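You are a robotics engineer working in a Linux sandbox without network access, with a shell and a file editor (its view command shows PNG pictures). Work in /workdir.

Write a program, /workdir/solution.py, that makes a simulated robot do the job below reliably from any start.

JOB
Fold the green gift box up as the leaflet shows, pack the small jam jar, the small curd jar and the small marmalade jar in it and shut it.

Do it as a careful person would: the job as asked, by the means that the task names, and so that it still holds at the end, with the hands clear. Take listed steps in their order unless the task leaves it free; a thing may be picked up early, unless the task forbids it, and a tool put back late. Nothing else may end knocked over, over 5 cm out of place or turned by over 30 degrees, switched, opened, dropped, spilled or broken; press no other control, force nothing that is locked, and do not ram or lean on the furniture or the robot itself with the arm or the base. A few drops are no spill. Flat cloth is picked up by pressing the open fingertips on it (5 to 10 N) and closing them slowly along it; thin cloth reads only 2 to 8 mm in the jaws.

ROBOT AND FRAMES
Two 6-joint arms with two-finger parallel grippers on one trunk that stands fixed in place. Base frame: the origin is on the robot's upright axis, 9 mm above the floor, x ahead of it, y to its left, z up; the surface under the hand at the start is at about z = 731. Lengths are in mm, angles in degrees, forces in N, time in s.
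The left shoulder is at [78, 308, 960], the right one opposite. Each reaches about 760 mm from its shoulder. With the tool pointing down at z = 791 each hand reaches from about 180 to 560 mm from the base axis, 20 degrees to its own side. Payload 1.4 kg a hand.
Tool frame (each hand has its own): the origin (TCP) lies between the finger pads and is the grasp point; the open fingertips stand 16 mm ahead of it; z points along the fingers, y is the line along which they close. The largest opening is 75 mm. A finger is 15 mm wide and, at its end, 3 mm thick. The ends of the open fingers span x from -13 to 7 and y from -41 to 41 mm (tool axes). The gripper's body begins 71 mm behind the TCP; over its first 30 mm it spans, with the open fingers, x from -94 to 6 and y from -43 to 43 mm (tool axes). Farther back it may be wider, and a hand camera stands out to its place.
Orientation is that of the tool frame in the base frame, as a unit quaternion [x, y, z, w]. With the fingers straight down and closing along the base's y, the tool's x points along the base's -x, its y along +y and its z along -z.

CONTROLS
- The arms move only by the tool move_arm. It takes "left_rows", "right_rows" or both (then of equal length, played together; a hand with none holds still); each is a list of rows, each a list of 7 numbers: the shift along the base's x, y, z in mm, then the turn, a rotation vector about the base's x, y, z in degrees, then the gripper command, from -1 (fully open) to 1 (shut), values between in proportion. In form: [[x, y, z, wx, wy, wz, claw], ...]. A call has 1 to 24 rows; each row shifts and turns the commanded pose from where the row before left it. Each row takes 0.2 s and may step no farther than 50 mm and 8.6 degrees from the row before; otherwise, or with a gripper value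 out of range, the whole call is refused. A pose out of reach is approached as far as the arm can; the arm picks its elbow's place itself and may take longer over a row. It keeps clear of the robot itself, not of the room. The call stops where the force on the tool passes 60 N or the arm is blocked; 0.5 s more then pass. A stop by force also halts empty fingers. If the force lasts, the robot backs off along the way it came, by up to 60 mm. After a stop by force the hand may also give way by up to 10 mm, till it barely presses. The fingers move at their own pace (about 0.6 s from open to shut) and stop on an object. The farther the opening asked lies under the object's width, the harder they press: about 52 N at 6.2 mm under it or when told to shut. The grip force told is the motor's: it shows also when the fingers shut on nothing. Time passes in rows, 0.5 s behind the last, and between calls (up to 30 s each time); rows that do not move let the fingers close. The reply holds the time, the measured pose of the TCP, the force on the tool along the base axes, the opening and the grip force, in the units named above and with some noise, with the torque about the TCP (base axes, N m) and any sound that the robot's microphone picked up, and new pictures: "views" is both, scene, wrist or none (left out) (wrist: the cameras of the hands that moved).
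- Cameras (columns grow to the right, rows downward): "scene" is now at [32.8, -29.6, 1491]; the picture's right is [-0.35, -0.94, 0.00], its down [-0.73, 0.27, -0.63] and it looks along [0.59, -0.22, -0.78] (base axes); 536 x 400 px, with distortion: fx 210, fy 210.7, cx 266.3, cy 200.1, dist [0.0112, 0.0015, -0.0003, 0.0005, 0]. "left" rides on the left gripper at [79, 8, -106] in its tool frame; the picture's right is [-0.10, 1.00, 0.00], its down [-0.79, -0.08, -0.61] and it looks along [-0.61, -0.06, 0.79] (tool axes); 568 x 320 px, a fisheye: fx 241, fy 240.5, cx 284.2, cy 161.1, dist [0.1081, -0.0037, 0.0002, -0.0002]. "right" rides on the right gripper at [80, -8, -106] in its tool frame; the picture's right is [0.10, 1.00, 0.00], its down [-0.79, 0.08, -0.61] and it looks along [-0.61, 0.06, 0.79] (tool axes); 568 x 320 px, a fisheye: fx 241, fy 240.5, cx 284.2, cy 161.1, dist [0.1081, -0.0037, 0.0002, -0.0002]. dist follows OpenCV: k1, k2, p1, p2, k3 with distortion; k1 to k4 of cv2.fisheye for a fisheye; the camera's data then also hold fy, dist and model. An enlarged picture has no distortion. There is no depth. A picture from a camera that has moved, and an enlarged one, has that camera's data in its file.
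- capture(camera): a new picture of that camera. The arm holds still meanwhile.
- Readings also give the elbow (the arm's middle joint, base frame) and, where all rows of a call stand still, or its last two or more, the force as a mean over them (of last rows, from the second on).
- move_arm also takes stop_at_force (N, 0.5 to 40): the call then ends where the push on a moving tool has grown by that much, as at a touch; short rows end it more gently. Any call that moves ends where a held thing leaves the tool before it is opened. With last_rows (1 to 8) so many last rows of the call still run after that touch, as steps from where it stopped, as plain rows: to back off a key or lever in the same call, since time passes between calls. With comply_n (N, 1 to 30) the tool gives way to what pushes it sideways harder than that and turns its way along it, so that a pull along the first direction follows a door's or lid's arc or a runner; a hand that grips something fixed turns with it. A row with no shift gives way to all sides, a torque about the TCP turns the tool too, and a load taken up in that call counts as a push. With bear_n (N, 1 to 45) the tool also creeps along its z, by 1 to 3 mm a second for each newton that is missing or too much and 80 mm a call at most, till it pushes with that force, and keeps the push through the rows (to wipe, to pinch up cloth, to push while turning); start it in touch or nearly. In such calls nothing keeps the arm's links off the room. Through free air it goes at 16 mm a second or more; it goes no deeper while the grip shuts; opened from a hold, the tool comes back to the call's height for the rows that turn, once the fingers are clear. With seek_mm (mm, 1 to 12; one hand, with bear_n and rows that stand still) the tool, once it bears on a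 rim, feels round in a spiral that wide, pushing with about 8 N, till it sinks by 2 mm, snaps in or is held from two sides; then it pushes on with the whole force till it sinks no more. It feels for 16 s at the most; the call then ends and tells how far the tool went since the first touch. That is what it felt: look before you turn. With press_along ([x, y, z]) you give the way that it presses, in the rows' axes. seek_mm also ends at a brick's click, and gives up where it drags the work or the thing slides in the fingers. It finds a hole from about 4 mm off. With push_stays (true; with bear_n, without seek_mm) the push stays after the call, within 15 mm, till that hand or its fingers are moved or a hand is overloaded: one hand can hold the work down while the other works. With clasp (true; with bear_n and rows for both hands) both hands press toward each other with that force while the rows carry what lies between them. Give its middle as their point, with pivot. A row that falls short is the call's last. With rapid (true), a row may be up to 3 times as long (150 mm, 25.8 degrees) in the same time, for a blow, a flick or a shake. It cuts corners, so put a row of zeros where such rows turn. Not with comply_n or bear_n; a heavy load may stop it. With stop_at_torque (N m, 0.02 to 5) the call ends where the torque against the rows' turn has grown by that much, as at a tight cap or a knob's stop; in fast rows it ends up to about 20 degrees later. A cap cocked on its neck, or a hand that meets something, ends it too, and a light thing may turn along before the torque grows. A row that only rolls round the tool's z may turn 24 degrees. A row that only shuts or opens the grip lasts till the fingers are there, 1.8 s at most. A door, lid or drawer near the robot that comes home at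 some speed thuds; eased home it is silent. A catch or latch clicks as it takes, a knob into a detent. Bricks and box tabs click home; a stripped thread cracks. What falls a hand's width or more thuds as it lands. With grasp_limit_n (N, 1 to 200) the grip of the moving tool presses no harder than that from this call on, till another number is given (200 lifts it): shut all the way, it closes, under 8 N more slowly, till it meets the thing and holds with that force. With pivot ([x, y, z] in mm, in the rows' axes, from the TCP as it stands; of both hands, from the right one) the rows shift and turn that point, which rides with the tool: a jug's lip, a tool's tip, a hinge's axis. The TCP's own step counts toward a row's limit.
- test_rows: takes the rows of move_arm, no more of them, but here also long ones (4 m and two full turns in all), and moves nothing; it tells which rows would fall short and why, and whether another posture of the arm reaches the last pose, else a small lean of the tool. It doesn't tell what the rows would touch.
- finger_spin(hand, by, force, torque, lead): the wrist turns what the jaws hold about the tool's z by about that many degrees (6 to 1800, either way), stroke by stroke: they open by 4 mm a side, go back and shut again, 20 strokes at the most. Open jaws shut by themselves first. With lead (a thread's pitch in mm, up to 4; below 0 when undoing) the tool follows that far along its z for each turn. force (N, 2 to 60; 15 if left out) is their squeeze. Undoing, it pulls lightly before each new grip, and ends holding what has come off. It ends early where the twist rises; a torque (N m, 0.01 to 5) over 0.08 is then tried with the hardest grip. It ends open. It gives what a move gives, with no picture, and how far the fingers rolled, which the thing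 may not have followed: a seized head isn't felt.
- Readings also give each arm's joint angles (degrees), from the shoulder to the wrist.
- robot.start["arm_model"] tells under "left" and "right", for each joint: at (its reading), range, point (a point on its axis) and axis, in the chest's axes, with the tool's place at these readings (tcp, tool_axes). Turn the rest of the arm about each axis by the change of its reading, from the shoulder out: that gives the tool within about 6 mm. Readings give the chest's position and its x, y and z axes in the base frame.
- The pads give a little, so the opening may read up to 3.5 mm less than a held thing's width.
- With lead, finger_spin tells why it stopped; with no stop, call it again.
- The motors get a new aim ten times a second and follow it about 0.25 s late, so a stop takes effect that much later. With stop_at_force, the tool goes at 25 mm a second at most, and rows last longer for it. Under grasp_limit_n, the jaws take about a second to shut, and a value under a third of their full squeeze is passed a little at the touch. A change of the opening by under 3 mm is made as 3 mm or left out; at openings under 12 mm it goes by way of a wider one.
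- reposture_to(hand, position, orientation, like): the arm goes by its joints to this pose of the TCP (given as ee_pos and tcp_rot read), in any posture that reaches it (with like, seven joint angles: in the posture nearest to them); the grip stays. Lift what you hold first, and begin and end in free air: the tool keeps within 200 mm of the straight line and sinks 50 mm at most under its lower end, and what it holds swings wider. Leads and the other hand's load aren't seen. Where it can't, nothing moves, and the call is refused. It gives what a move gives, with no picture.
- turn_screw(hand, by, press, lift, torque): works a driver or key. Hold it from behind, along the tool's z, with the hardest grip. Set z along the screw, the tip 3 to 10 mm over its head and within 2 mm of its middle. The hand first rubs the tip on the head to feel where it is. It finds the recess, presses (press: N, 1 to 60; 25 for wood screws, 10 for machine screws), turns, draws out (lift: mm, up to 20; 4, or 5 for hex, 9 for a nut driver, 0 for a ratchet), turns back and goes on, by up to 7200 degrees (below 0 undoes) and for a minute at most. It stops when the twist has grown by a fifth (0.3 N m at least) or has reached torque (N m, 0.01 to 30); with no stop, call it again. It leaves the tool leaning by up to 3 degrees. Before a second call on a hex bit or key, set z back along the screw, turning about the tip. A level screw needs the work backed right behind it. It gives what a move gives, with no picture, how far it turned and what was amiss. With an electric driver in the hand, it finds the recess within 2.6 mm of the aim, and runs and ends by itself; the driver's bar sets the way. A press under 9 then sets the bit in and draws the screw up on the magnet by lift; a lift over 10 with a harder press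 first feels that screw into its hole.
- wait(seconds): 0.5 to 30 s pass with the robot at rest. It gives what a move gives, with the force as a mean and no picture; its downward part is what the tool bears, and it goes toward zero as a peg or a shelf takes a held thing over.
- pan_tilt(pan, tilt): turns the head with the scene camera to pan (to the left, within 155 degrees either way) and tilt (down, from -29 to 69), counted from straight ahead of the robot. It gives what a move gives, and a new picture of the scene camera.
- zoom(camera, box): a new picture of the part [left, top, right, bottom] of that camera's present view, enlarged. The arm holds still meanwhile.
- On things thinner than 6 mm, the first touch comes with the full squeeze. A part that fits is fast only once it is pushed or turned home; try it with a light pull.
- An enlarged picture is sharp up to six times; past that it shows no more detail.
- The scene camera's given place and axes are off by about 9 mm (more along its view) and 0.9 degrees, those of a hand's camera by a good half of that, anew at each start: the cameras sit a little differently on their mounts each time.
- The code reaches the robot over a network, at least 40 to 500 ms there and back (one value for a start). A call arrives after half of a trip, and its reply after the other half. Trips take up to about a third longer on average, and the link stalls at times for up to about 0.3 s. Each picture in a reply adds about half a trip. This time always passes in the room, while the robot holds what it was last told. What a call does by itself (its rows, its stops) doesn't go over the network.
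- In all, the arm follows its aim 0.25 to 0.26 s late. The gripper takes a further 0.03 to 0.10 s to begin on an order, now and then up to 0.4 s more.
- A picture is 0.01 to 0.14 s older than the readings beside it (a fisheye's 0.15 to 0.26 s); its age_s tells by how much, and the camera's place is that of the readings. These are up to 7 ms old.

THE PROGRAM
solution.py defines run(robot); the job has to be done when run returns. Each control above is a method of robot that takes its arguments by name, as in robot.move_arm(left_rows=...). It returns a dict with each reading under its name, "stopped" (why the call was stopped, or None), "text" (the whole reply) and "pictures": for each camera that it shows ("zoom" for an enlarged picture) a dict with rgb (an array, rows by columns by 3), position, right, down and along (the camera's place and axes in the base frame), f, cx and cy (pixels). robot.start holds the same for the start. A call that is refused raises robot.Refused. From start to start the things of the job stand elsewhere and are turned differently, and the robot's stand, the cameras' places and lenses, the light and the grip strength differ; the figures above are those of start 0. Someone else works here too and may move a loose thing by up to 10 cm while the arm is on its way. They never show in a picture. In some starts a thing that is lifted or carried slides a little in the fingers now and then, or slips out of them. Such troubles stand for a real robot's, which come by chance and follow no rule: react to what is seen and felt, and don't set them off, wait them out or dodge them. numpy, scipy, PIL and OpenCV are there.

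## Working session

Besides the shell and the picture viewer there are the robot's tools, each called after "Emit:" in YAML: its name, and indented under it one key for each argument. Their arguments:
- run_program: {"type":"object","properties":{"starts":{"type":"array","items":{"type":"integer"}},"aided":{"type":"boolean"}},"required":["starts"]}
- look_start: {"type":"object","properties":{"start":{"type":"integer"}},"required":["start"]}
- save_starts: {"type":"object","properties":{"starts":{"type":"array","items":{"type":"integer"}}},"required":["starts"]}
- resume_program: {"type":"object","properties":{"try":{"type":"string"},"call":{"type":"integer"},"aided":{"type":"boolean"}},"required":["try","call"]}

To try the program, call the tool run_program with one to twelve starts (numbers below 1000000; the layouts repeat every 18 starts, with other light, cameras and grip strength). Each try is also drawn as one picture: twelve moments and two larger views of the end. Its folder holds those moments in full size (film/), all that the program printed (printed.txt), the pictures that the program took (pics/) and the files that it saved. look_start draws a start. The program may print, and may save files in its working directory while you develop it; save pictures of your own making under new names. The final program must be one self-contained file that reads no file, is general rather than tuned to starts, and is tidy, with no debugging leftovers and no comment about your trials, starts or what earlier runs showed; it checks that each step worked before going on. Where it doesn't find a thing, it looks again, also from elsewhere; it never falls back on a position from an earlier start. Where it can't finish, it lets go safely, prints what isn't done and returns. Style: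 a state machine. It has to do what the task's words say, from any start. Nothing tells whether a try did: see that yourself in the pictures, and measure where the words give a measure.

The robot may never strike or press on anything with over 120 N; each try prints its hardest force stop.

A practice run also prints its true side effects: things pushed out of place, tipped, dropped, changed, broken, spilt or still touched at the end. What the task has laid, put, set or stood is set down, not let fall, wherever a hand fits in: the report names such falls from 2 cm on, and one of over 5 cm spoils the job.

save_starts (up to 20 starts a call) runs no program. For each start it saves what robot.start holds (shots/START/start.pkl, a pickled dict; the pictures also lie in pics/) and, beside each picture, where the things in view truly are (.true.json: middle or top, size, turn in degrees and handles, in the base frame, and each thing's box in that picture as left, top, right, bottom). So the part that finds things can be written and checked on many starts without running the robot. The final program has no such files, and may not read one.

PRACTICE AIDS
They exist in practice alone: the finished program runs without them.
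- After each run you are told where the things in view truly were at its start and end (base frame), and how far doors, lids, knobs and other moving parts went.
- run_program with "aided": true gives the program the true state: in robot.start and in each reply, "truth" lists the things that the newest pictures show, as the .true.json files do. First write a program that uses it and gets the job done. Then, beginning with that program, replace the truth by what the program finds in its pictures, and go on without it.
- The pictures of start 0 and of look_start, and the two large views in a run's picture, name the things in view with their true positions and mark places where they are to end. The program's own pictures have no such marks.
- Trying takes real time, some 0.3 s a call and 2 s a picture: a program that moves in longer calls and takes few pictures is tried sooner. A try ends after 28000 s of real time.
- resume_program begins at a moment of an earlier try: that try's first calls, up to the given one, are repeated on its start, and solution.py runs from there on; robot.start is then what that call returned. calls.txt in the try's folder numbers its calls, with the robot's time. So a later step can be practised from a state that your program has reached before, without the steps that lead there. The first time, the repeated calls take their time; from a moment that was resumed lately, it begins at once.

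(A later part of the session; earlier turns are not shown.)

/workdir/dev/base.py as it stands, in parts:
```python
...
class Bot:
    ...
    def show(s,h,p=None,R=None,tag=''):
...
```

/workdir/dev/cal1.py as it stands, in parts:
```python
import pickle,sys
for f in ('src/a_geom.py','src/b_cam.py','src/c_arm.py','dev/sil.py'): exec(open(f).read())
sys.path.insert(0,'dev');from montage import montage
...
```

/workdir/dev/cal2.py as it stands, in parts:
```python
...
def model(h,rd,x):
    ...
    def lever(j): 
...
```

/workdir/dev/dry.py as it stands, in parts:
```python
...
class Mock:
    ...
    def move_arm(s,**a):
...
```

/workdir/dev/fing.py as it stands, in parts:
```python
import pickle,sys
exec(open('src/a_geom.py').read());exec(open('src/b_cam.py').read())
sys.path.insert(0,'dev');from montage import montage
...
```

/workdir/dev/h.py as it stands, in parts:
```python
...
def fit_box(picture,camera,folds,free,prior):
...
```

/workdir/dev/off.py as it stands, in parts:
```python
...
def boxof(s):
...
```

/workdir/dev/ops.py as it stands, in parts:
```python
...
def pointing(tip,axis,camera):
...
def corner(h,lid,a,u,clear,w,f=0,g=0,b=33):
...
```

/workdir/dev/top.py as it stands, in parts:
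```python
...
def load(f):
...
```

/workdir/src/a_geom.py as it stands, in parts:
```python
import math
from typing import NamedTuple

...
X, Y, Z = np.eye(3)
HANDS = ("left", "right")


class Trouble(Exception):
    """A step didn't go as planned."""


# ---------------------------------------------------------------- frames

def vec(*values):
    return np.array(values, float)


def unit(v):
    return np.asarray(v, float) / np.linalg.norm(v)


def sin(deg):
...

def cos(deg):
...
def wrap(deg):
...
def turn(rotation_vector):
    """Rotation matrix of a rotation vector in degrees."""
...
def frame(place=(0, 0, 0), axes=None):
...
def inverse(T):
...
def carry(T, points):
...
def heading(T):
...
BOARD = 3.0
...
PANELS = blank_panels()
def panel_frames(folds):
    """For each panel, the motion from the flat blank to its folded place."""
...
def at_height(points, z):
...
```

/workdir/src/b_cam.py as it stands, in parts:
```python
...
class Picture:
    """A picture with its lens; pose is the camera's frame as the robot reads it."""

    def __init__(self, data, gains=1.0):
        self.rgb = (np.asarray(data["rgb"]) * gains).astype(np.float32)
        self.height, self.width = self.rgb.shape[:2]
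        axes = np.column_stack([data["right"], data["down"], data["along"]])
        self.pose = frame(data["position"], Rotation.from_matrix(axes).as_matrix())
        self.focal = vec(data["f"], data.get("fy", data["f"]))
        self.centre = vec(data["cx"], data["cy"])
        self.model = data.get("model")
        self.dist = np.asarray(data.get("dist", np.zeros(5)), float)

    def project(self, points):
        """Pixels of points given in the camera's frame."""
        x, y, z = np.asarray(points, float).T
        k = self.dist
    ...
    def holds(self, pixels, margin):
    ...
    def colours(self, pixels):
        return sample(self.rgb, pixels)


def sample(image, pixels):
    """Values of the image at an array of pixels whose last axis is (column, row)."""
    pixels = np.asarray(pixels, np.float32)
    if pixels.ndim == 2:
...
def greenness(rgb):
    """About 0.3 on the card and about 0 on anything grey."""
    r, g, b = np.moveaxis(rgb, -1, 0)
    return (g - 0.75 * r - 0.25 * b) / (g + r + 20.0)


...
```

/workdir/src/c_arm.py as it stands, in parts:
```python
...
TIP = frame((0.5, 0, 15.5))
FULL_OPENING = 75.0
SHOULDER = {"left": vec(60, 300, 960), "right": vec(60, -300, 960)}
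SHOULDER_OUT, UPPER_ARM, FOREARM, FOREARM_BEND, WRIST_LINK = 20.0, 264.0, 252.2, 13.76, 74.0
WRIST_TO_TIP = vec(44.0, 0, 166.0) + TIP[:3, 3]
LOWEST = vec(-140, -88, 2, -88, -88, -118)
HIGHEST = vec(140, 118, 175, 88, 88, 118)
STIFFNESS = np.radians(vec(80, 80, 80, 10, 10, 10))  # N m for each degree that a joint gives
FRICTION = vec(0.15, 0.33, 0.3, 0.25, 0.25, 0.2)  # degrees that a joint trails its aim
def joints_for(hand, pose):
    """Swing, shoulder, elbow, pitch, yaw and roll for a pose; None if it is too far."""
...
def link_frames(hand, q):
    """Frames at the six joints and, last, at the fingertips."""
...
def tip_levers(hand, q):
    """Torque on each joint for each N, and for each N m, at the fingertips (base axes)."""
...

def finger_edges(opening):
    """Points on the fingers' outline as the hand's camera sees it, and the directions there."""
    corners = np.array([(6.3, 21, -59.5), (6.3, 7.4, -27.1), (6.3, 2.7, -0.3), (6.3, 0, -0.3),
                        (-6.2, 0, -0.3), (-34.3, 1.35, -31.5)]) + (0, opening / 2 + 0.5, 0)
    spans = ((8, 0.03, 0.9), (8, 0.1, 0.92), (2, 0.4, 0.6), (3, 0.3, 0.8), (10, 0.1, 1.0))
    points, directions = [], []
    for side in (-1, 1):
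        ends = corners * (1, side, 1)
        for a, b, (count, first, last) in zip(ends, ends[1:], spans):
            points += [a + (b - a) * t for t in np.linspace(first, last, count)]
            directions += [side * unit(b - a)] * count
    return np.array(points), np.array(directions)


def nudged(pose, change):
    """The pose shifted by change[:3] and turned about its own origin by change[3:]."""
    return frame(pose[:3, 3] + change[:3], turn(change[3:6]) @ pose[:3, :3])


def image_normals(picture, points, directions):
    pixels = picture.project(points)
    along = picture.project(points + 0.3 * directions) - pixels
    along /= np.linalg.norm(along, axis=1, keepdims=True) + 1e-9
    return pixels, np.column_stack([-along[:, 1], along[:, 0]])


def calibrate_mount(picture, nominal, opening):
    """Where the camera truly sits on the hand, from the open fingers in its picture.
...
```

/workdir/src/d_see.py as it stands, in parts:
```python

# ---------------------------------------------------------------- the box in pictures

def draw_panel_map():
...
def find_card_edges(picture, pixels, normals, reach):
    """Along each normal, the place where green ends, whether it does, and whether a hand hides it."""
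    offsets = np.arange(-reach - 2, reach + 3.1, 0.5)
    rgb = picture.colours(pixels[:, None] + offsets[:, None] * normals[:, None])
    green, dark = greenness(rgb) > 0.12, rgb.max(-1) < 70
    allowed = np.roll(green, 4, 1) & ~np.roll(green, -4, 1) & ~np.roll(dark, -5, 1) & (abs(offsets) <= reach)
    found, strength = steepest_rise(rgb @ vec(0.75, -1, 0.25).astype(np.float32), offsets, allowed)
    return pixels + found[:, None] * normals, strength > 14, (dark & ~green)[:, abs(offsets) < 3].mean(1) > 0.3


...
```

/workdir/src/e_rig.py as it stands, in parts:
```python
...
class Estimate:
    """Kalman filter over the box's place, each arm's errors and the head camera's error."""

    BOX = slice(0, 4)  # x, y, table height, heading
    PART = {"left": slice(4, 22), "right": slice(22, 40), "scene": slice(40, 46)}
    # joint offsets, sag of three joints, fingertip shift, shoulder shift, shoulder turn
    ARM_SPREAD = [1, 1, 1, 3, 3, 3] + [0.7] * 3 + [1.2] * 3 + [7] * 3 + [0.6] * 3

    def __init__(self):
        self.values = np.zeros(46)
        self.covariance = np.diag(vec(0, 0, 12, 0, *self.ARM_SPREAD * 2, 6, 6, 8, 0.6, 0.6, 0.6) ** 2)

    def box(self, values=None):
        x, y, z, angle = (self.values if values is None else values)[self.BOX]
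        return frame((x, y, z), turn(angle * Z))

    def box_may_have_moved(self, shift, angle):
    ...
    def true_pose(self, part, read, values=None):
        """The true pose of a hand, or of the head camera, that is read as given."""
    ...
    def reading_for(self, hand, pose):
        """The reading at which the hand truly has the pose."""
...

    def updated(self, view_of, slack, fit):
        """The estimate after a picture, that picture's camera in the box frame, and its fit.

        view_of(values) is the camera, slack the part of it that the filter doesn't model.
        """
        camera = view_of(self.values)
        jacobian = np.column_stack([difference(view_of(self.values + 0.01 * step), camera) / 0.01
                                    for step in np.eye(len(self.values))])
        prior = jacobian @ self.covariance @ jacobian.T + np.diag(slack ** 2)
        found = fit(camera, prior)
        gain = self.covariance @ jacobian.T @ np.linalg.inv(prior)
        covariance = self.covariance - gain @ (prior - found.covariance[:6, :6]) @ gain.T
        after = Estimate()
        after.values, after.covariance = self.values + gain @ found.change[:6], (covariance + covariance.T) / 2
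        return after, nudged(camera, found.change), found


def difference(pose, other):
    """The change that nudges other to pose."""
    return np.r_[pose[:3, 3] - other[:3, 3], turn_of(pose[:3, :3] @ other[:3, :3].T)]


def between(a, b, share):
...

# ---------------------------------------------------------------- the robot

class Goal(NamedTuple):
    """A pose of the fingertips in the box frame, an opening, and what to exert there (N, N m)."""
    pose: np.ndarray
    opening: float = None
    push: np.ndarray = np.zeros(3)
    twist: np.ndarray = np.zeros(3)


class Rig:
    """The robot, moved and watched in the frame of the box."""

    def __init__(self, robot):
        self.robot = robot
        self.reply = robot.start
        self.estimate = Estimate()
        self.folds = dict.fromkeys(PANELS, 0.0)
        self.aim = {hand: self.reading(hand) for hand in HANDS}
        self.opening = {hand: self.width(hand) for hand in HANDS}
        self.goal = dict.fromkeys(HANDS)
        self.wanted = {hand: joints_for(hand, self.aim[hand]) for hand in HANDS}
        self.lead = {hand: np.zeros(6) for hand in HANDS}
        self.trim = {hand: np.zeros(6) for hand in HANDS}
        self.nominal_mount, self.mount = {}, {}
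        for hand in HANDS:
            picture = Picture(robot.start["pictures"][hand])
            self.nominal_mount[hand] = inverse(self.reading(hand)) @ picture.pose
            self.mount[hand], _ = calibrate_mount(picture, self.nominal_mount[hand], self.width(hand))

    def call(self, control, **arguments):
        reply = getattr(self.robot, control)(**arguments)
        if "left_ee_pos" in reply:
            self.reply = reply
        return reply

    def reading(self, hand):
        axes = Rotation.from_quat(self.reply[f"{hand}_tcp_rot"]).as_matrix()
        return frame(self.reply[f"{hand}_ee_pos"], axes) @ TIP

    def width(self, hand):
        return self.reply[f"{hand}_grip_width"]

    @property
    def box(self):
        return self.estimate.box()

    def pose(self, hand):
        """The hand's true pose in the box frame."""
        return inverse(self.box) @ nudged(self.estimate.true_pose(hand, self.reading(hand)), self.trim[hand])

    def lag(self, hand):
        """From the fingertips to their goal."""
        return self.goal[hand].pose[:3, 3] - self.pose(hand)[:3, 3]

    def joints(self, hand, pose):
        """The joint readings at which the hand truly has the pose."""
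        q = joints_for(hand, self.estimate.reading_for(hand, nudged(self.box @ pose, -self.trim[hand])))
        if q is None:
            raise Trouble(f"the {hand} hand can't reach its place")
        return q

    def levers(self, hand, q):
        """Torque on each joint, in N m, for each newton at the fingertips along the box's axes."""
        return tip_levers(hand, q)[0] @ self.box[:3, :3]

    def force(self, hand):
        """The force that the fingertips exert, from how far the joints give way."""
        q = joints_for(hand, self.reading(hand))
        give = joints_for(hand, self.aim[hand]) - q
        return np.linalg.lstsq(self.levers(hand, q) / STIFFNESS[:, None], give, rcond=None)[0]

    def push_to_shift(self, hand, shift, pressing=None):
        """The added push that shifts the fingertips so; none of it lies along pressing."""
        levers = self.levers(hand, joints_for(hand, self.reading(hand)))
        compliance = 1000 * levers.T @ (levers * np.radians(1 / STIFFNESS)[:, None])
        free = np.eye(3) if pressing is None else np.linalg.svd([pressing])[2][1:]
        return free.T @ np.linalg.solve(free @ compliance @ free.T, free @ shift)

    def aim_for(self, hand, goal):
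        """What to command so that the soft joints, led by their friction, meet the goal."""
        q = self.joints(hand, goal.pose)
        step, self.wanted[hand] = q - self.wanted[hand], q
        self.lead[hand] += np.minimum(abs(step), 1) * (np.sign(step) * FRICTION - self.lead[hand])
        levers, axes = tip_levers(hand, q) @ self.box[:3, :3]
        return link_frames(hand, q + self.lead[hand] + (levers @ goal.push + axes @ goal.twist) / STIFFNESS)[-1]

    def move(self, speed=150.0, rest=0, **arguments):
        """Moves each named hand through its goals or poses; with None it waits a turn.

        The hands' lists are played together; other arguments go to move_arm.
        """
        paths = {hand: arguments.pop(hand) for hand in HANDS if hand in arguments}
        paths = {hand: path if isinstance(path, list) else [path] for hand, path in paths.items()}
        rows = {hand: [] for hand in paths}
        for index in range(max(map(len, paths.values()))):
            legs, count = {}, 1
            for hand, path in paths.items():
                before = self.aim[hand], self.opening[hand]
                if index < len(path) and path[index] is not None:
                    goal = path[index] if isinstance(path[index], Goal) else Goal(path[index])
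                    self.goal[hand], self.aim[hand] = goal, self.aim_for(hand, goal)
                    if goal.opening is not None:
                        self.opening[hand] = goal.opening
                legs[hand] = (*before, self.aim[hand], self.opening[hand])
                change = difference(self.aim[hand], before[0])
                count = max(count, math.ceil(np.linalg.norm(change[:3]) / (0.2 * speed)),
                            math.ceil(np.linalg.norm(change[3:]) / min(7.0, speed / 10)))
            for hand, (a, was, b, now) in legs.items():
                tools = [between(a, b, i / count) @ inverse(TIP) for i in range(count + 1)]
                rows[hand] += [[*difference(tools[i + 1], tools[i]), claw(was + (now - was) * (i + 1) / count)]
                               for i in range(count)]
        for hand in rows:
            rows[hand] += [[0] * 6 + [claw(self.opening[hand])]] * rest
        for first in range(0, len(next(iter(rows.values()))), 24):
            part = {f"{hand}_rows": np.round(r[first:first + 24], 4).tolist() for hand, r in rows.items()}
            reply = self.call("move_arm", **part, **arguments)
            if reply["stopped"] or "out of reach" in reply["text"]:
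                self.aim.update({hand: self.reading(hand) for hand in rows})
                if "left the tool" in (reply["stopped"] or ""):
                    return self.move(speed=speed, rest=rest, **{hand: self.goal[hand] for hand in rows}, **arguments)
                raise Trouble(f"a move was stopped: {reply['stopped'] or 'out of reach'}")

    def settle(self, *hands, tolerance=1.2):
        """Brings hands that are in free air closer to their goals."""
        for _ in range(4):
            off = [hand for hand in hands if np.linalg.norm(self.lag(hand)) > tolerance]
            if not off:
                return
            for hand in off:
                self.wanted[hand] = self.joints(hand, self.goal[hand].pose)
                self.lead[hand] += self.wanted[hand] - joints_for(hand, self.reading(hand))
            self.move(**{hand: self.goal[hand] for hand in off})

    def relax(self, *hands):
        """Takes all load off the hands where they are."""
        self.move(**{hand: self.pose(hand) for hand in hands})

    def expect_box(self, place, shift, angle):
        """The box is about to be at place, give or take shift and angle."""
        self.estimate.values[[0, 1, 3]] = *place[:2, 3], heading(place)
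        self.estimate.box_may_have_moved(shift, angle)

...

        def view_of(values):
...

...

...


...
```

View /workdir/view/a.png

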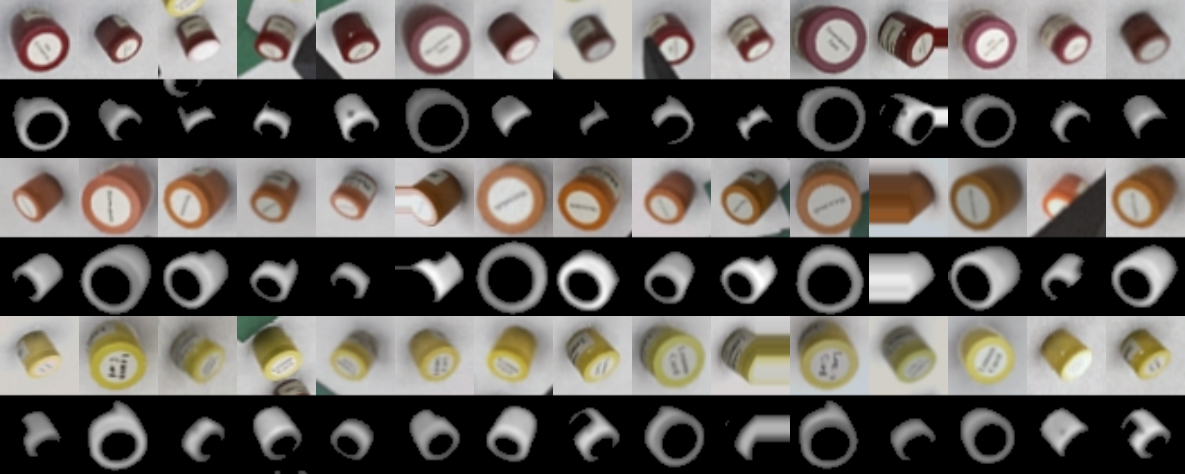

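```bash
cd /workdir && mkdir -p old && cp -r src old/src && cp dev/h.py dev/dry.py dev/ops.py old/ && python3 - <<'E'
s=open('src/b_cam.py').read()
s=s.replace('''    """A picture with its lens; pose is the camera's frame as the robot reads it."""

    def __init__(self, data, gains=1.0):
''','''    """A picture with its lens; pose is the camera's frame as the robot reads it.

    gains take out the camera's colour cast, card is the greenness of the box.
    """

    def __init__(self, data, gains=1.0, card=0.12):
        self.card = card
''')
s=s.replace('''        return sample(self.rgb, pixels)

''','''        return sample(self.rgb, pixels)

    def is_card(self, rgb):
        return greenness(rgb) > 0.6 * self.card

''',1)
s=s.replace('About 0.3 on the card and about 0 on anything grey.','Well above 0 on the card, about 0 on anything grey.')
open('src/b_cam.py','w').write(s)
s=open('src/d_see.py').read()
s=s.replace('greenness(rgb) > 0.12, rgb.max(-1) < 70','picture.is_card(rgb), rgb.max(-1) < 70').replace('strength > 14,','strength > 70 * picture.card,')
s=s.replace('''    return pixels + found[:, None] * normals, strength > 70 * picture.card, (dark & ~green)[:, abs(offsets) < 3].mean(1) > 0.3''','''    hidden = (dark & ~green)[:, abs(offsets) < 3].mean(1) > 0.3
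    return pixels + found[:, None] * normals, strength > 70 * picture.card, hidden''')
open('src/d_see.py','w').write(s)

s=open('src/e_rig.py').read()
a=s.index('class Rig:')
s=s[:a]+'''class Rig:
    """The robot, moved and watched in the frame of the box."""

    def __init__(self, robot):
        self.robot = robot
        self.reply = robot.start
        self.estimate = Estimate()
        self.folds = dict.fromkeys(PANELS, 0.0)
        self.clicks = 0
        self.aim = {hand: self.reading(hand) for hand in HANDS}
        self.opening = {hand: self.width(hand) for hand in HANDS}
        self.goal = dict.fromkeys(HANDS)
        self.wanted = {hand: joints_for(hand, self.aim[hand]) for hand in HANDS}
        self.lead = {hand: np.zeros(6) for hand in HANDS}
        self.trim = {hand: np.zeros(6) for hand in HANDS}
        pictures = robot.start["pictures"]
        self.gains = {camera: white_balance(Picture(data)) for camera, data in pictures.items()}
        pictures = {camera: Picture(data, self.gains[camera]) for camera, data in pictures.items()}
        self.card = card_greenness(pictures.values())
        self.overview = pictures["scene"]
        self.nominal_mount = {hand: inverse(self.reading(hand)) @ pictures[hand].pose for hand in HANDS}
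        self.mount = {hand: calibrate_mount(pictures[hand], self.nominal_mount[hand], self.width(hand))[0]
                      for hand in HANDS}

    def call(self, control, **arguments):
        try:
            reply = getattr(self.robot, control)(**arguments)
        except self.robot.Refused as refusal:
            raise Trouble(f"{control} was refused: {refusal}") from refusal
        if "left_ee_pos" in reply:
            self.reply = reply
        self.clicks += "click" in reply["text"]
        return reply

    # -- what the arms feel

    def reading(self, hand):
        axes = Rotation.from_quat(self.reply[f"{hand}_tcp_rot"]).as_matrix()
        return frame(self.reply[f"{hand}_ee_pos"], axes) @ TIP

    def width(self, hand):
        return self.reply[f"{hand}_grip_width"]

    @property
    def box(self):
        return self.estimate.box()

    def pose(self, hand):
        """The hand's true pose in the box frame."""
        return inverse(self.box) @ nudged(self.estimate.true_pose(hand, self.reading(hand)), self.trim[hand])

    def lag(self, hand):
        """From the fingertips to their goal."""
        return self.goal[hand].pose[:3, 3] - self.pose(hand)[:3, 3]

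    # -- moving

    def joints(self, hand, pose):
        """The joint readings at which the hand truly has the pose."""
        q = joints_for(hand, self.estimate.reading_for(hand, nudged(self.box @ pose, -self.trim[hand])))
        if q is None or np.any(q < LOWEST) or np.any(q > HIGHEST):
            raise Trouble(f"the {hand} hand can't reach its place")
        return q

    def aim_for(self, hand, goal):
        """What to command so that the soft joints, led by their friction, meet the goal."""
        q = self.joints(hand, goal.pose)
        step, self.wanted[hand] = q - self.wanted[hand], q
        self.lead[hand] += np.minimum(abs(step), 1) * (np.sign(step) * FRICTION - self.lead[hand])
        levers, axes = tip_levers(hand, q) @ self.box[:3, :3]
        return link_frames(hand, q + self.lead[hand] + (levers @ goal.push + axes @ goal.twist) / STIFFNESS)[-1]

    def move(self, paths, speed=150.0, rest=0, **options):
        """Moves hands together, each through its list of goals or poses; with None it waits a turn.

        rest is a number of still rows at the end; options go to move_arm.
        """
        tracks = {hand: [(self.aim[hand], self.opening[hand])] for hand in paths}
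        for goals in itertools.zip_longest(*paths.values()):
            legs, count = {}, 1
            for hand, goal in zip(paths, goals):
                aim, opening = before = tracks[hand][-1]
                if goal is not None:
                    goal = self.goal[hand] = as_goal(goal)
                    aim, opening = self.aim_for(hand, goal), opening if goal.opening is None else goal.opening
                legs[hand] = (*before, aim, opening)
                change = difference(aim, before[0])
                count = max(count, math.ceil(np.linalg.norm(change[:3]) / (0.2 * speed)),
                            math.ceil(np.linalg.norm(change[3:]) / min(7.0, speed / 10)))
            for hand, (a, was, b, now) in legs.items():
                tracks[hand] += [(between(a, b, t), was + (now - was) * t) for t in np.arange(1, count + 1) / count]
        steps = list(zip(*[track[1:] + track[-1:] * rest for track in tracks.values()]))
        for first in range(0, len(steps), 24):
            rows = {f"{hand}_rows": [] for hand in paths}
            for step in steps[first:first + 24]:
                for hand, (aim, opening) in zip(paths, step):
                    change = difference(aim @ inverse(TIP), self.aim[hand] @ inverse(TIP))
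                    claw = np.clip(1 - 2 * opening / FULL_OPENING, -1, 1)
                    rows[f"{hand}_rows"].append(np.round([*change, claw], 4).tolist())
                    self.aim[hand], self.opening[hand] = aim, opening
            reply = self.call("move_arm", **rows, **options)
            if reply["stopped"] or "out of reach" in reply["text"]:
                self.aim.update({hand: self.reading(hand) for hand in paths})
                reason = reply["stopped"] or "out of reach"
                raise (Slipped if "left the tool" in reason else Trouble)(f"a move was stopped: {reason}")

    def go(self, hand, *goals, **options):
        self.move({hand: goals}, **options)

    def travel(self, goals, **options):
        """Takes hands through free air to their goals, turning each joint evenly and without sinking."""
        paths = {}
        for hand, goal in goals.items():
            ends = self.box @ self.pose(hand), self.box @ as_goal(goal).pose
            first, last = (joints_for(hand, end) for end in ends)
            if first is None or last is None:
                raise Trouble(f"the {hand} hand can't reach its place")
            lowest = min(end[2, 3] for end in ends)
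            poses = [link_frames(hand, q)[-1] for q in np.linspace(first, last, 5)[1:-1]]
            paths[hand] = [Goal(inverse(self.box) @ up(pose, max(0, lowest - pose[2, 3]))) for pose in poses] + [goal]
        self.move(paths, speed=200, **options)

    def settle(self, *hands, tolerance=1.2):
        """Brings hands that are in free air closer to their goals."""
        for _ in range(4):
            off = [hand for hand in hands if np.linalg.norm(self.lag(hand)) > tolerance]
            if not off:
                return
            for hand in off:
                self.wanted[hand] = self.joints(hand, self.goal[hand].pose)
                self.lead[hand] += np.clip(self.wanted[hand] - joints_for(hand, self.reading(hand)), -1.5, 1.5)
            self.move({hand: [self.goal[hand]] for hand in off})

    # -- looking

    def picture(self, camera, control="capture", **arguments):
        if control != "pan_tilt":
            arguments["camera"] = camera
        pictures = self.call(control, **arguments)["pictures"]
        return Picture(pictures["zoom" if control == "zoom" else camera], self.gains[camera], self.card)

    def close_up(self, points):
        """The head camera's enlarged picture of points in the base frame."""
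        whole = self.overview
        pixels = whole.project(carry(inverse(self.head_camera(whole)), points))
        corners = np.clip([pixels.min(0) - 8, pixels.max(0) + 8], 0, (whole.width, whole.height))
        return self.picture("scene", "zoom", box=corners.astype(int).ravel().tolist())

    def head_camera(self, picture):
        return self.estimate.true_pose("scene", picture.pose)

    def hand_camera(self, hand):
        return self.box @ self.pose(hand) @ self.mount[hand]

    def expect_box(self, shift, angle, place=None):
        """The box now stands at place, or where it stood, give or take shift and angle."""
        if place is not None:
            self.estimate.values[[0, 1, 3]] = *place[:2, 3], heading(place)
        self.estimate.box_may_have_moved(shift, angle)

    def look(self, camera, *free, doubt=5.0, otherwise=()):
        """Looks at the box and corrects its place, the camera's pose and the free folds.

        otherwise lists other folds that the box may have instead of the believed ones.
        """
        if camera == "scene":
            picture = self.close_up(carry(self.box, np.concatenate(box_outlines(self.folds))))
            read, mount = picture.pose, np.eye(4)
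        else:
            picture = self.picture(camera)
            read, mount = picture.pose @ inverse(self.nominal_mount[camera]), self.mount[camera]
        doubts = {name: 2.0 for name, angle in self.folds.items() if angle} | dict.fromkeys(free, doubt)

        def view_of(values):
            return inverse(self.estimate.box(values)) @ self.estimate.true_pose(camera, read, values) @ mount

        def trial(folds):
            def fit(pose, prior):
                whole = np.diag(np.r_[np.zeros(6), list(doubts.values())] ** 2)
                whole[:6, :6] = prior
                return fit_box(picture, pose, folds, list(doubts), whole)
            return (*self.estimate.updated(view_of, fit), folds)

        trials = [trial(self.folds | other) for other in ({}, *otherwise)]
        if max(found.share for _, _, found, _ in trials) < 0.7:
            self.expect_box(10, 5)
            trials.append(trial(dict(self.folds)))
        estimate, pose, found, folds = max(trials, key=lambda result: result[2].share)
        if found.share < 0.5:
            raise Trouble("the box doesn't look as it should")
        self.estimate, self.folds = estimate, folds
        for name, change in zip(doubts, found.change[6:]):
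            self.folds[name] += change
        if camera in HANDS:
            self.trim[camera] = difference(self.box @ pose @ inverse(mount), estimate.true_pose(camera, read))
        return found
'''
s=s.replace('''    twist: np.ndarray = np.zeros(3)

''','''    twist: np.ndarray = np.zeros(3)


def as_goal(goal):
    return goal if isinstance(goal, Goal) else Goal(goal)

''')
s=s.replace('''    def updated(self, view_of, slack, fit):
        """The estimate after a picture, that picture's camera in the box frame, and its fit.

        view_of(values) is the camera, slack the part of it that the filter doesn't model.
        """''','''    def updated(self, view_of, fit):
        """The estimate after a picture, that picture's camera in the box frame, and its fit.

        view_of(values) gives that camera, fit(camera, its covariance) fits it to the picture.
        """''').replace('np.diag(slack ** 2)','np.diag(self.SLACK ** 2)')
s=s.replace('''[7] * 3 + [0.6] * 3
''','''[7] * 3 + [0.6] * 3
    SLACK = vec(0.8, 0.8, 0.5, 0.15, 0.15, 0.15)  # the part of a camera's error that isn't modelled
''').replace('''        self.values = np.zeros(46)
''','''        self.values = np.r_[0, 0, TABLE_GUESS, np.zeros(43)]
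''')
a=s.index('def difference');b=s.index('# ---------------------------------------------------------------- the robot')
moved=s[a:b];s=s[:a]+s[b:]
open('src/e_rig.py','w').write(s)

c=open('src/c_arm.py').read()
a=c.index('def nudged');b=c.index('def image_normals');nud=c[a:b];c=c[:a]+c[b:]
c=c.replace('''def finger_edges(''','''def pointing(tip, wrist, camera):
    """Fingers at tip, with the wrist and the camera lying in the given directions from them."""
    z = -unit(wrist)
    x = unit(camera - z * (camera @ z))
    return frame(tip, np.column_stack([x, np.cross(z, x), z]))


def trunk_gap(pose):
    """About how far a hand is from the robot's trunk."""
    x, _, z = carry(pose, (-20, 0, -103))
    height = (z - 850) / 100
    return x - 247 + 36.5 * height + 13 * max(height, -1.4) ** 2


def finger_edges(''')
c=c.replace('''FULL_OPENING = 75.0
''','''FULL_OPENING = 75.0
HAND_CORNERS = [(x, side * y, z) for side in (-1, 1) for x, y, z in (
    (0, 41, 0), (-94, 44, -84), (0, 60, -70), (-138, 28, -130), (-138, 28, -205), (106, 23, -113))]
''')
open('src/c_arm.py','w').write(c)
g=open('src/a_geom.py').read()
g=g.replace('import math\n','import itertools\nimport math\nfrom collections import Counter\nfrom enum import Enum\n')
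g=g.replace('''HANDS = ("left", "right")
''','''HANDS = ("left", "right")
OTHER = {"left": "right", "right": "left"}
''').replace('''    """A step didn't go as planned."""
''','''    """A step didn't go as planned."""


class Slipped(Trouble):
    """What the fingers held has left them."""


def require(condition, complaint):
    if not condition:
        raise Trouble(complaint)
''')
g=g.replace('''# ---------------------------------------------------------------- the box
''','''def shifted(pose, *shift):
    return frame(shift) @ pose


def up(pose, height):
    return shifted(pose, 0, 0, height)


def backed(pose, distance):
    """The pose drawn back along its own z."""
    return pose @ frame(-distance * Z)


'''+nud+moved+'''# ---------------------------------------------------------------- the box
''')
g+='''

def box_outlines(folds):
    """The corners of each panel in the box frame."""
    return [carry(T, at_height(PANELS[name][3], BOARD / 2)) for name, T in panel_frames(folds).items()]
'''
open('src/a_geom.py','w').write(g)
E
cat > src/d_table.py <<'E'


# ---------------------------------------------------------------- the table and what is on it

TABLE_GUESS = 735.0  # height of the table top until it has been measured
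CELL = 5.0
GRID = np.stack(np.meshgrid(np.arange(50, 1000, CELL), np.arange(-800, 800, CELL), indexing="ij"), -1)
IN_FRONT = (abs(GRID - (500, 0)) < (200, 450)).all(-1)
JAR_RADIUS, JAR_HEIGHT, LABEL_RADIUS = 21.5, 40.0, 15.0


def top_view(picture, camera, height):
    """The colours of GRID at a height, and which of its cells the picture holds."""
    points = carry(inverse(camera), at_height(GRID.reshape(-1, 2), height))
    pixels = picture.project(points).reshape(GRID.shape)
    return picture.colours(pixels), picture.holds(pixels, 1)


def seen_at(picture, camera, pixels, height):
    """The points at a height that the pixels show."""
    rays = picture.rays(pixels) @ camera[:3, :3].T
    return camera[:3, 3] + rays * (height - camera[2, 3]) / np.minimum(rays[:, 2:], -0.2)


def colours_in_front(picture):
    rgb, held = top_view(picture, picture.pose, TABLE_GUESS)
    return rgb[held & IN_FRONT]


def white_balance(picture):
    """The gains that make the table top a light grey."""
    rgb = colours_in_front(picture)
    level = np.percentile(rgb.mean(1), 85)
    rgb = rgb[rgb.max(1) < 250]
    white = np.median(rgb[rgb.min(1) >= np.percentile(rgb.min(1), 90)], 0)
    return 205 / level * white.mean() / white


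def card_greenness(pictures):
    rgb = np.concatenate([colours_in_front(picture) for picture in pictures])
    values = greenness(rgb[rgb[:, 1] > 60])
    require(np.any(values > 0.06), "nothing green is in view")
    return float(np.median(values[values > 0.06]))


def grown(mask, cells):
    return cv2.dilate(mask.astype(np.uint8), cv2.getStructuringElement(cv2.MORPH_ELLIPSE, (2 * cells + 1,) * 2))


def draw_box(place, folds, eye, size, corner):
    """What the box hides of the table from an eye, on a map whose first cell lies at corner."""
    drawn = np.zeros(size, np.uint8)
    for outline in box_outlines(folds):
        rays = carry(place, outline) - eye
        cells = (eye[:2] + rays[:, :2] * (place[2, 3] - eye[2]) / rays[:, 2:] - corner) / CELL
        cv2.fillPoly(drawn, [np.round(cells[:, ::-1] * 8).astype(np.int32)], 1, shift=3)
    return drawn


def find_box(picture, camera, folds, near, reach, swing):
    """The box's place within reach (mm) and swing (degrees) of near, or None."""
    rgb, held = top_view(picture, camera, near[2, 3])
    votes = np.where(picture.is_card(rgb), 1, -1 * (rgb.max(-1) > 90)) * held
    votes, best, place = np.pad(votes.astype(np.float32), 66), 0.4, None
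    within = (np.linalg.norm(GRID - near[:2, 3], axis=-1) < reach).astype(np.uint8)
    for angle in range(-swing, swing + 1, 3):
        turned = near @ frame(axes=turn(angle * Z))
        shape = draw_box(turned, folds, camera[:3, 3], (133, 133), near[:2, 3] - 66 * CELL)
        scores = cv2.matchTemplate(votes, (2.0 * shape - grown(shape, 4)).astype(np.float32), cv2.TM_CCORR)
        _, score, _, (column, row) = cv2.minMaxLoc(scores / shape.sum(), within)
        if score > best:
            best, place = score, frame((*GRID[row, column], near[2, 3]), turned[:3, :3])
    return place


class Table:
    """The table's near edge, its ends and the leaflet that stands on it.

    Its frame has x pointing across the table from the near edge, and y along that edge.
    """

    def __init__(self, picture, camera, blank):
        rgb, held = top_view(picture, camera, blank[2, 3])
        shown = held & (grown(draw_box(blank, {}, camera[:3, 3], held.shape, GRID[0, 0]), 3) == 0)
        rgb, cells = cv2.blur(rgb, (3, 3))[shown], at_height(GRID[shown], 0)
        grey = np.ptp(rgb, axis=1) < 0.08 * rgb.max(1) + 8
        votes = np.where(grey | (rgb.min(1) > 175), rgb.min(1) > 115, -1)
        marks = np.arange(-1000, 1000, CELL)

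        def near_edge(angle):
            counts = np.histogram(cells @ vec(cos(angle), sin(angle), 0), marks, weights=votes)[0]
            rise = np.convolve(counts, [1] * 5 + [-1] * 5, "same")
            return rise.max(), marks[rise.argmax()] + 5, angle

        _, distance, angle = max(map(near_edge, range(-50, 51)))
        self.frame = frame(axes=turn(angle * Z)) @ frame(distance * X)
        depth, along, _ = carry(inverse(self.frame), cells).T
        band = (depth > 15) & (depth < 400)
        total = np.cumsum(np.histogram(along[band], marks, weights=np.minimum(votes, 0.3)[band])[0] - 0.1)
        last = np.argmax(total - np.minimum.accumulate(total))
        self.ends = marks[np.argmin(total[:last + 1]) + 1], marks[last]
        drawn = picture.is_card(rgb) & (depth > 250) & (along > self.ends[0] + 150) & (along < self.ends[1] - 150)
        self.leaflet = None
        if drawn.sum() > 50:
            foot = np.percentile(depth[drawn], 2)
            right, left = np.percentile(along[drawn & (depth < foot + 110)], (1, 99))
            self.leaflet = foot - 40, right - 35, left + 55

    def margin(self, points):
        """How far points of the base frame lie inside the table's edges."""
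        depth, along, _ = carry(inverse(self.frame), points).T
        return np.minimum(depth, np.minimum(along - self.ends[0], self.ends[1] - along))

    def leaflet_gap(self, points):
        depth, along, _ = carry(inverse(self.frame), points).T
        foot, right, left = self.leaflet or (np.inf, 0, 0)
        return np.maximum(foot - depth, np.maximum(right - along, along - left))


class Jar(NamedTuple):
    middle: np.ndarray
    hue: float
    upright: bool  # the round label on its lid is seen lying level
    fit: float


def jar_outline(picture, camera, middle):
    ring = [(JAR_RADIUS * cos(angle), JAR_RADIUS * sin(angle)) for angle in range(0, 360, 15)]
    rims = np.concatenate([at_height(ring, z) for z in (-JAR_HEIGHT / 2, JAR_HEIGHT / 2)])
    return cv2.convexHull(picture.project(carry(inverse(camera), middle + rims)).astype(np.float32))


def jar_of_patch(picture, camera, height, patch, holes, hue):
    """The jar that a coloured patch with holes would be."""
    def middle_of(outline):
        moments = cv2.moments(outline)
        pixel = vec(moments["m10"], moments["m01"]) / (moments["m00"] + 1e-9)
        return seen_at(picture, camera, pixel, height + JAR_HEIGHT / 2)[0]

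    seen = cv2.convexHull(patch.astype(np.float32))
    middle, upright = middle_of(seen), False
    middle += middle - middle_of(jar_outline(picture, camera, middle))
    for hole in holes:
        rim = seen_at(picture, camera, hole, height + JAR_HEIGHT)[:, :2]
        centre = np.linalg.lstsq(at_height(2 * rim, 1.0), (rim ** 2).sum(1), rcond=None)[0][:2]
        radii = np.linalg.norm(rim - centre, axis=1)
        if abs(radii.mean() - LABEL_RADIUS) < 3 and radii.std() < 1.2:
            middle, upright = vec(*centre, height + JAR_HEIGHT / 2), True
    expected = jar_outline(picture, camera, middle)
    common, _ = cv2.intersectConvexConvex(seen, expected)
    return Jar(middle, hue, upright, common / (cv2.contourArea(seen) + cv2.contourArea(expected) - common))


def find_jars(picture, camera, height):
    """The red, orange and yellow jars that stand at a height."""
    hue, saturation, value = cv2.split(cv2.cvtColor(cv2.GaussianBlur(picture.rgb, (3, 3), 0), cv2.COLOR_RGB2HSV))
    jars = []
    for tint, least in itertools.product(range(-12, 61, 8), (0.2, 0.33, 0.46)):
        mask = (abs(wrap(hue - tint)) < 13) & (saturation > least) & (saturation * value > 16)
        contours, tree = cv2.findContours(mask.astype(np.uint8), cv2.RETR_CCOMP, cv2.CHAIN_APPROX_NONE)
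        large = [(index, contour) for index, contour in enumerate(contours) if cv2.contourArea(contour) > 60]
        for index, patch in large:
            if tree[0, index, 3] < 0:
                holes = [hole for number, hole in large if tree[0, number, 3] == index]
                tone = float(np.median(wrap(hue[patch[:, 0, 1], patch[:, 0, 0]])))
                jars.append(jar_of_patch(picture, camera, height, patch, holes, tone))
    return distinct([jar for jar in jars if jar.fit > (0.25 if jar.upright else 0.55)])


def distinct(jars):
    """The best sighting of each jar, best first."""
    kept = []
    for jar in sorted(jars, key=lambda jar: -jar.fit - jar.upright):
        if all(np.linalg.norm(jar.middle - other.middle) > 35 for other in kept):
            kept.append(jar)
    return kept
E
cat > dev/t_find.py <<'E'
exec(open('/workdir/dev/off.py').read())
import time
J=[];o=[]
for s in range(36):
    S=pickle.load(open(f'/workdir/shots/{s}/start.pkl','rb'));B=boxof(s)
    G={c:white_balance(Picture(d)) for c,d in S['pictures'].items()};card=card_greenness([Picture(d,G[c]) for c,d in S['pictures'].items()]);out=[f'{card:.2f}']
    for c in ('scene','left','right'):
        p=Picture(S['pictures'][c],G[c],card)
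        if c=='scene':
            F=find_box(p,p.pose,{},frame((450,0,TABLE_GUESS)),500,180)
            out.append('none' if F is None else f'{np.linalg.norm((F-B)[:2,3]):.0f} {wrap(heading(F)-heading(B)):.0f}')
            T=Table(p,p.pose,B if F is None else F);out.append(f'T {np.linalg.norm(T.frame[:3,3]):.0f} {heading(T.frame):.0f}')
        else:
            R=frame(S[c+'_ee_pos'],Rotation.from_quat(S[c+'_tcp_rot']).as_matrix())@TIP
            out.append(f"{calibrate_mount(p,inverse(R)@p.pose,S[c+'_grip_width'])[1]:.2f}")
            t0=time.time();jars=find_jars(p,p.pose,B[2,3]);dt=time.time()-t0
            for t in json.load(open(f'/workdir/shots/{s}/pics/000_{c}.true.json'))['things']:
                if 'jar' in t['name'] and 'box' in t and t['box'][1]>5:
                    l,tp,r,b=t['box'];near=[j for j in jars if np.linalg.norm(p.project(carry(inverse(p.pose),[j.middle]))[0]-((l+r)/2,(tp+b)/2))<6]
                    J.append((r-l,len(near),sum(j.upright for j in near)))
    o.append(f'{s} '+' '.join(out))
for a,b in zip(o,o[18:]): print(a,' | ',b)
J=np.array(J)
for lo,hi in ((15,22),(22,28),(28,34),(34,99)): k=J[(J[:,0]>=lo)&(J[:,0]<hi)];print(lo,len(k),k[:,1:].sum(0))
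print(dt)
E
python3 dev/t_find.py
```

```text
0 0.16 7 0 T 295 -7 0.97 1.00  |  18 0.19 30 0 T 280 -6 1.00 1.00
1 0.19 13 1 T 305 -7 1.00 0.98  |  19 0.15 7 1 T 310 -7 1.00 1.00
2 0.19 29 0 T 300 -14 1.00 1.00  |  20 0.18 14 0 T 275 -13 1.00 1.00
3 0.19 32 2 T 310 -8 1.00 0.98  |  21 0.16 12 -1 T 320 -7 1.00 1.00
4 0.18 7 -2 T 280 -4 1.00 0.98  |  22 0.17 16 -2 T 290 -3 1.00 1.00
5 0.21 9 0 T 220 1 0.98 1.00  |  23 0.19 9 0 T 220 2 1.00 0.98
6 0.16 2 1 T 270 -10 1.00 0.98  |  24 0.15 40 1 T 295 -10 0.98 0.98
7 0.17 16 0 T 360 15 1.00 0.98  |  25 0.18 9 0 T 355 12 1.00 1.00
8 0.17 19 0 T 275 -14 0.94 0.98  |  26 0.20 7 3 T 270 -13 0.95 1.00
9 0.19 17 -1 T 305 -10 0.98 1.00  |  27 0.13 6 -1 T 285 -11 0.97 0.97
10 0.16 4 0 T 250 -3 1.00 0.98  |  28 0.19 4 0 T 245 -3 0.95 0.98
11 0.16 22 -2 T 190 12 0.95 1.00  |  29 0.13 7 -2 T 195 12 0.98 1.00
12 0.15 18 0 T 295 -1 1.00 1.00  |  30 0.17 27 0 T 300 -2 1.00 1.00
13 0.15 4 0 T 120 -32 0.97 0.98  |  31 0.17 3 0 T 120 -32 0.95 0.98
14 0.20 10 -1 T 320 13 1.00 1.00  |  32 0.17 10 -1 T 310 12 1.00 1.00
15 0.16 16 -1 T 235 5 1.00 0.98  |  33 0.15 10 2 T 235 5 1.00 1.00
16 0.13 4 0 T 195 0 0.98 1.00  |  34 0.18 21 0 T 95 -25 0.98 1.00
17 0.17 18 1 T 200 -12 1.00 0.98  |  35 0.16 8 -2 T 220 -12 1.00 0.98
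15 24 [11  0]
22 49 [34 11]
28 69 [52 20]
34 36 [34 30]
0.07147383689880371
```

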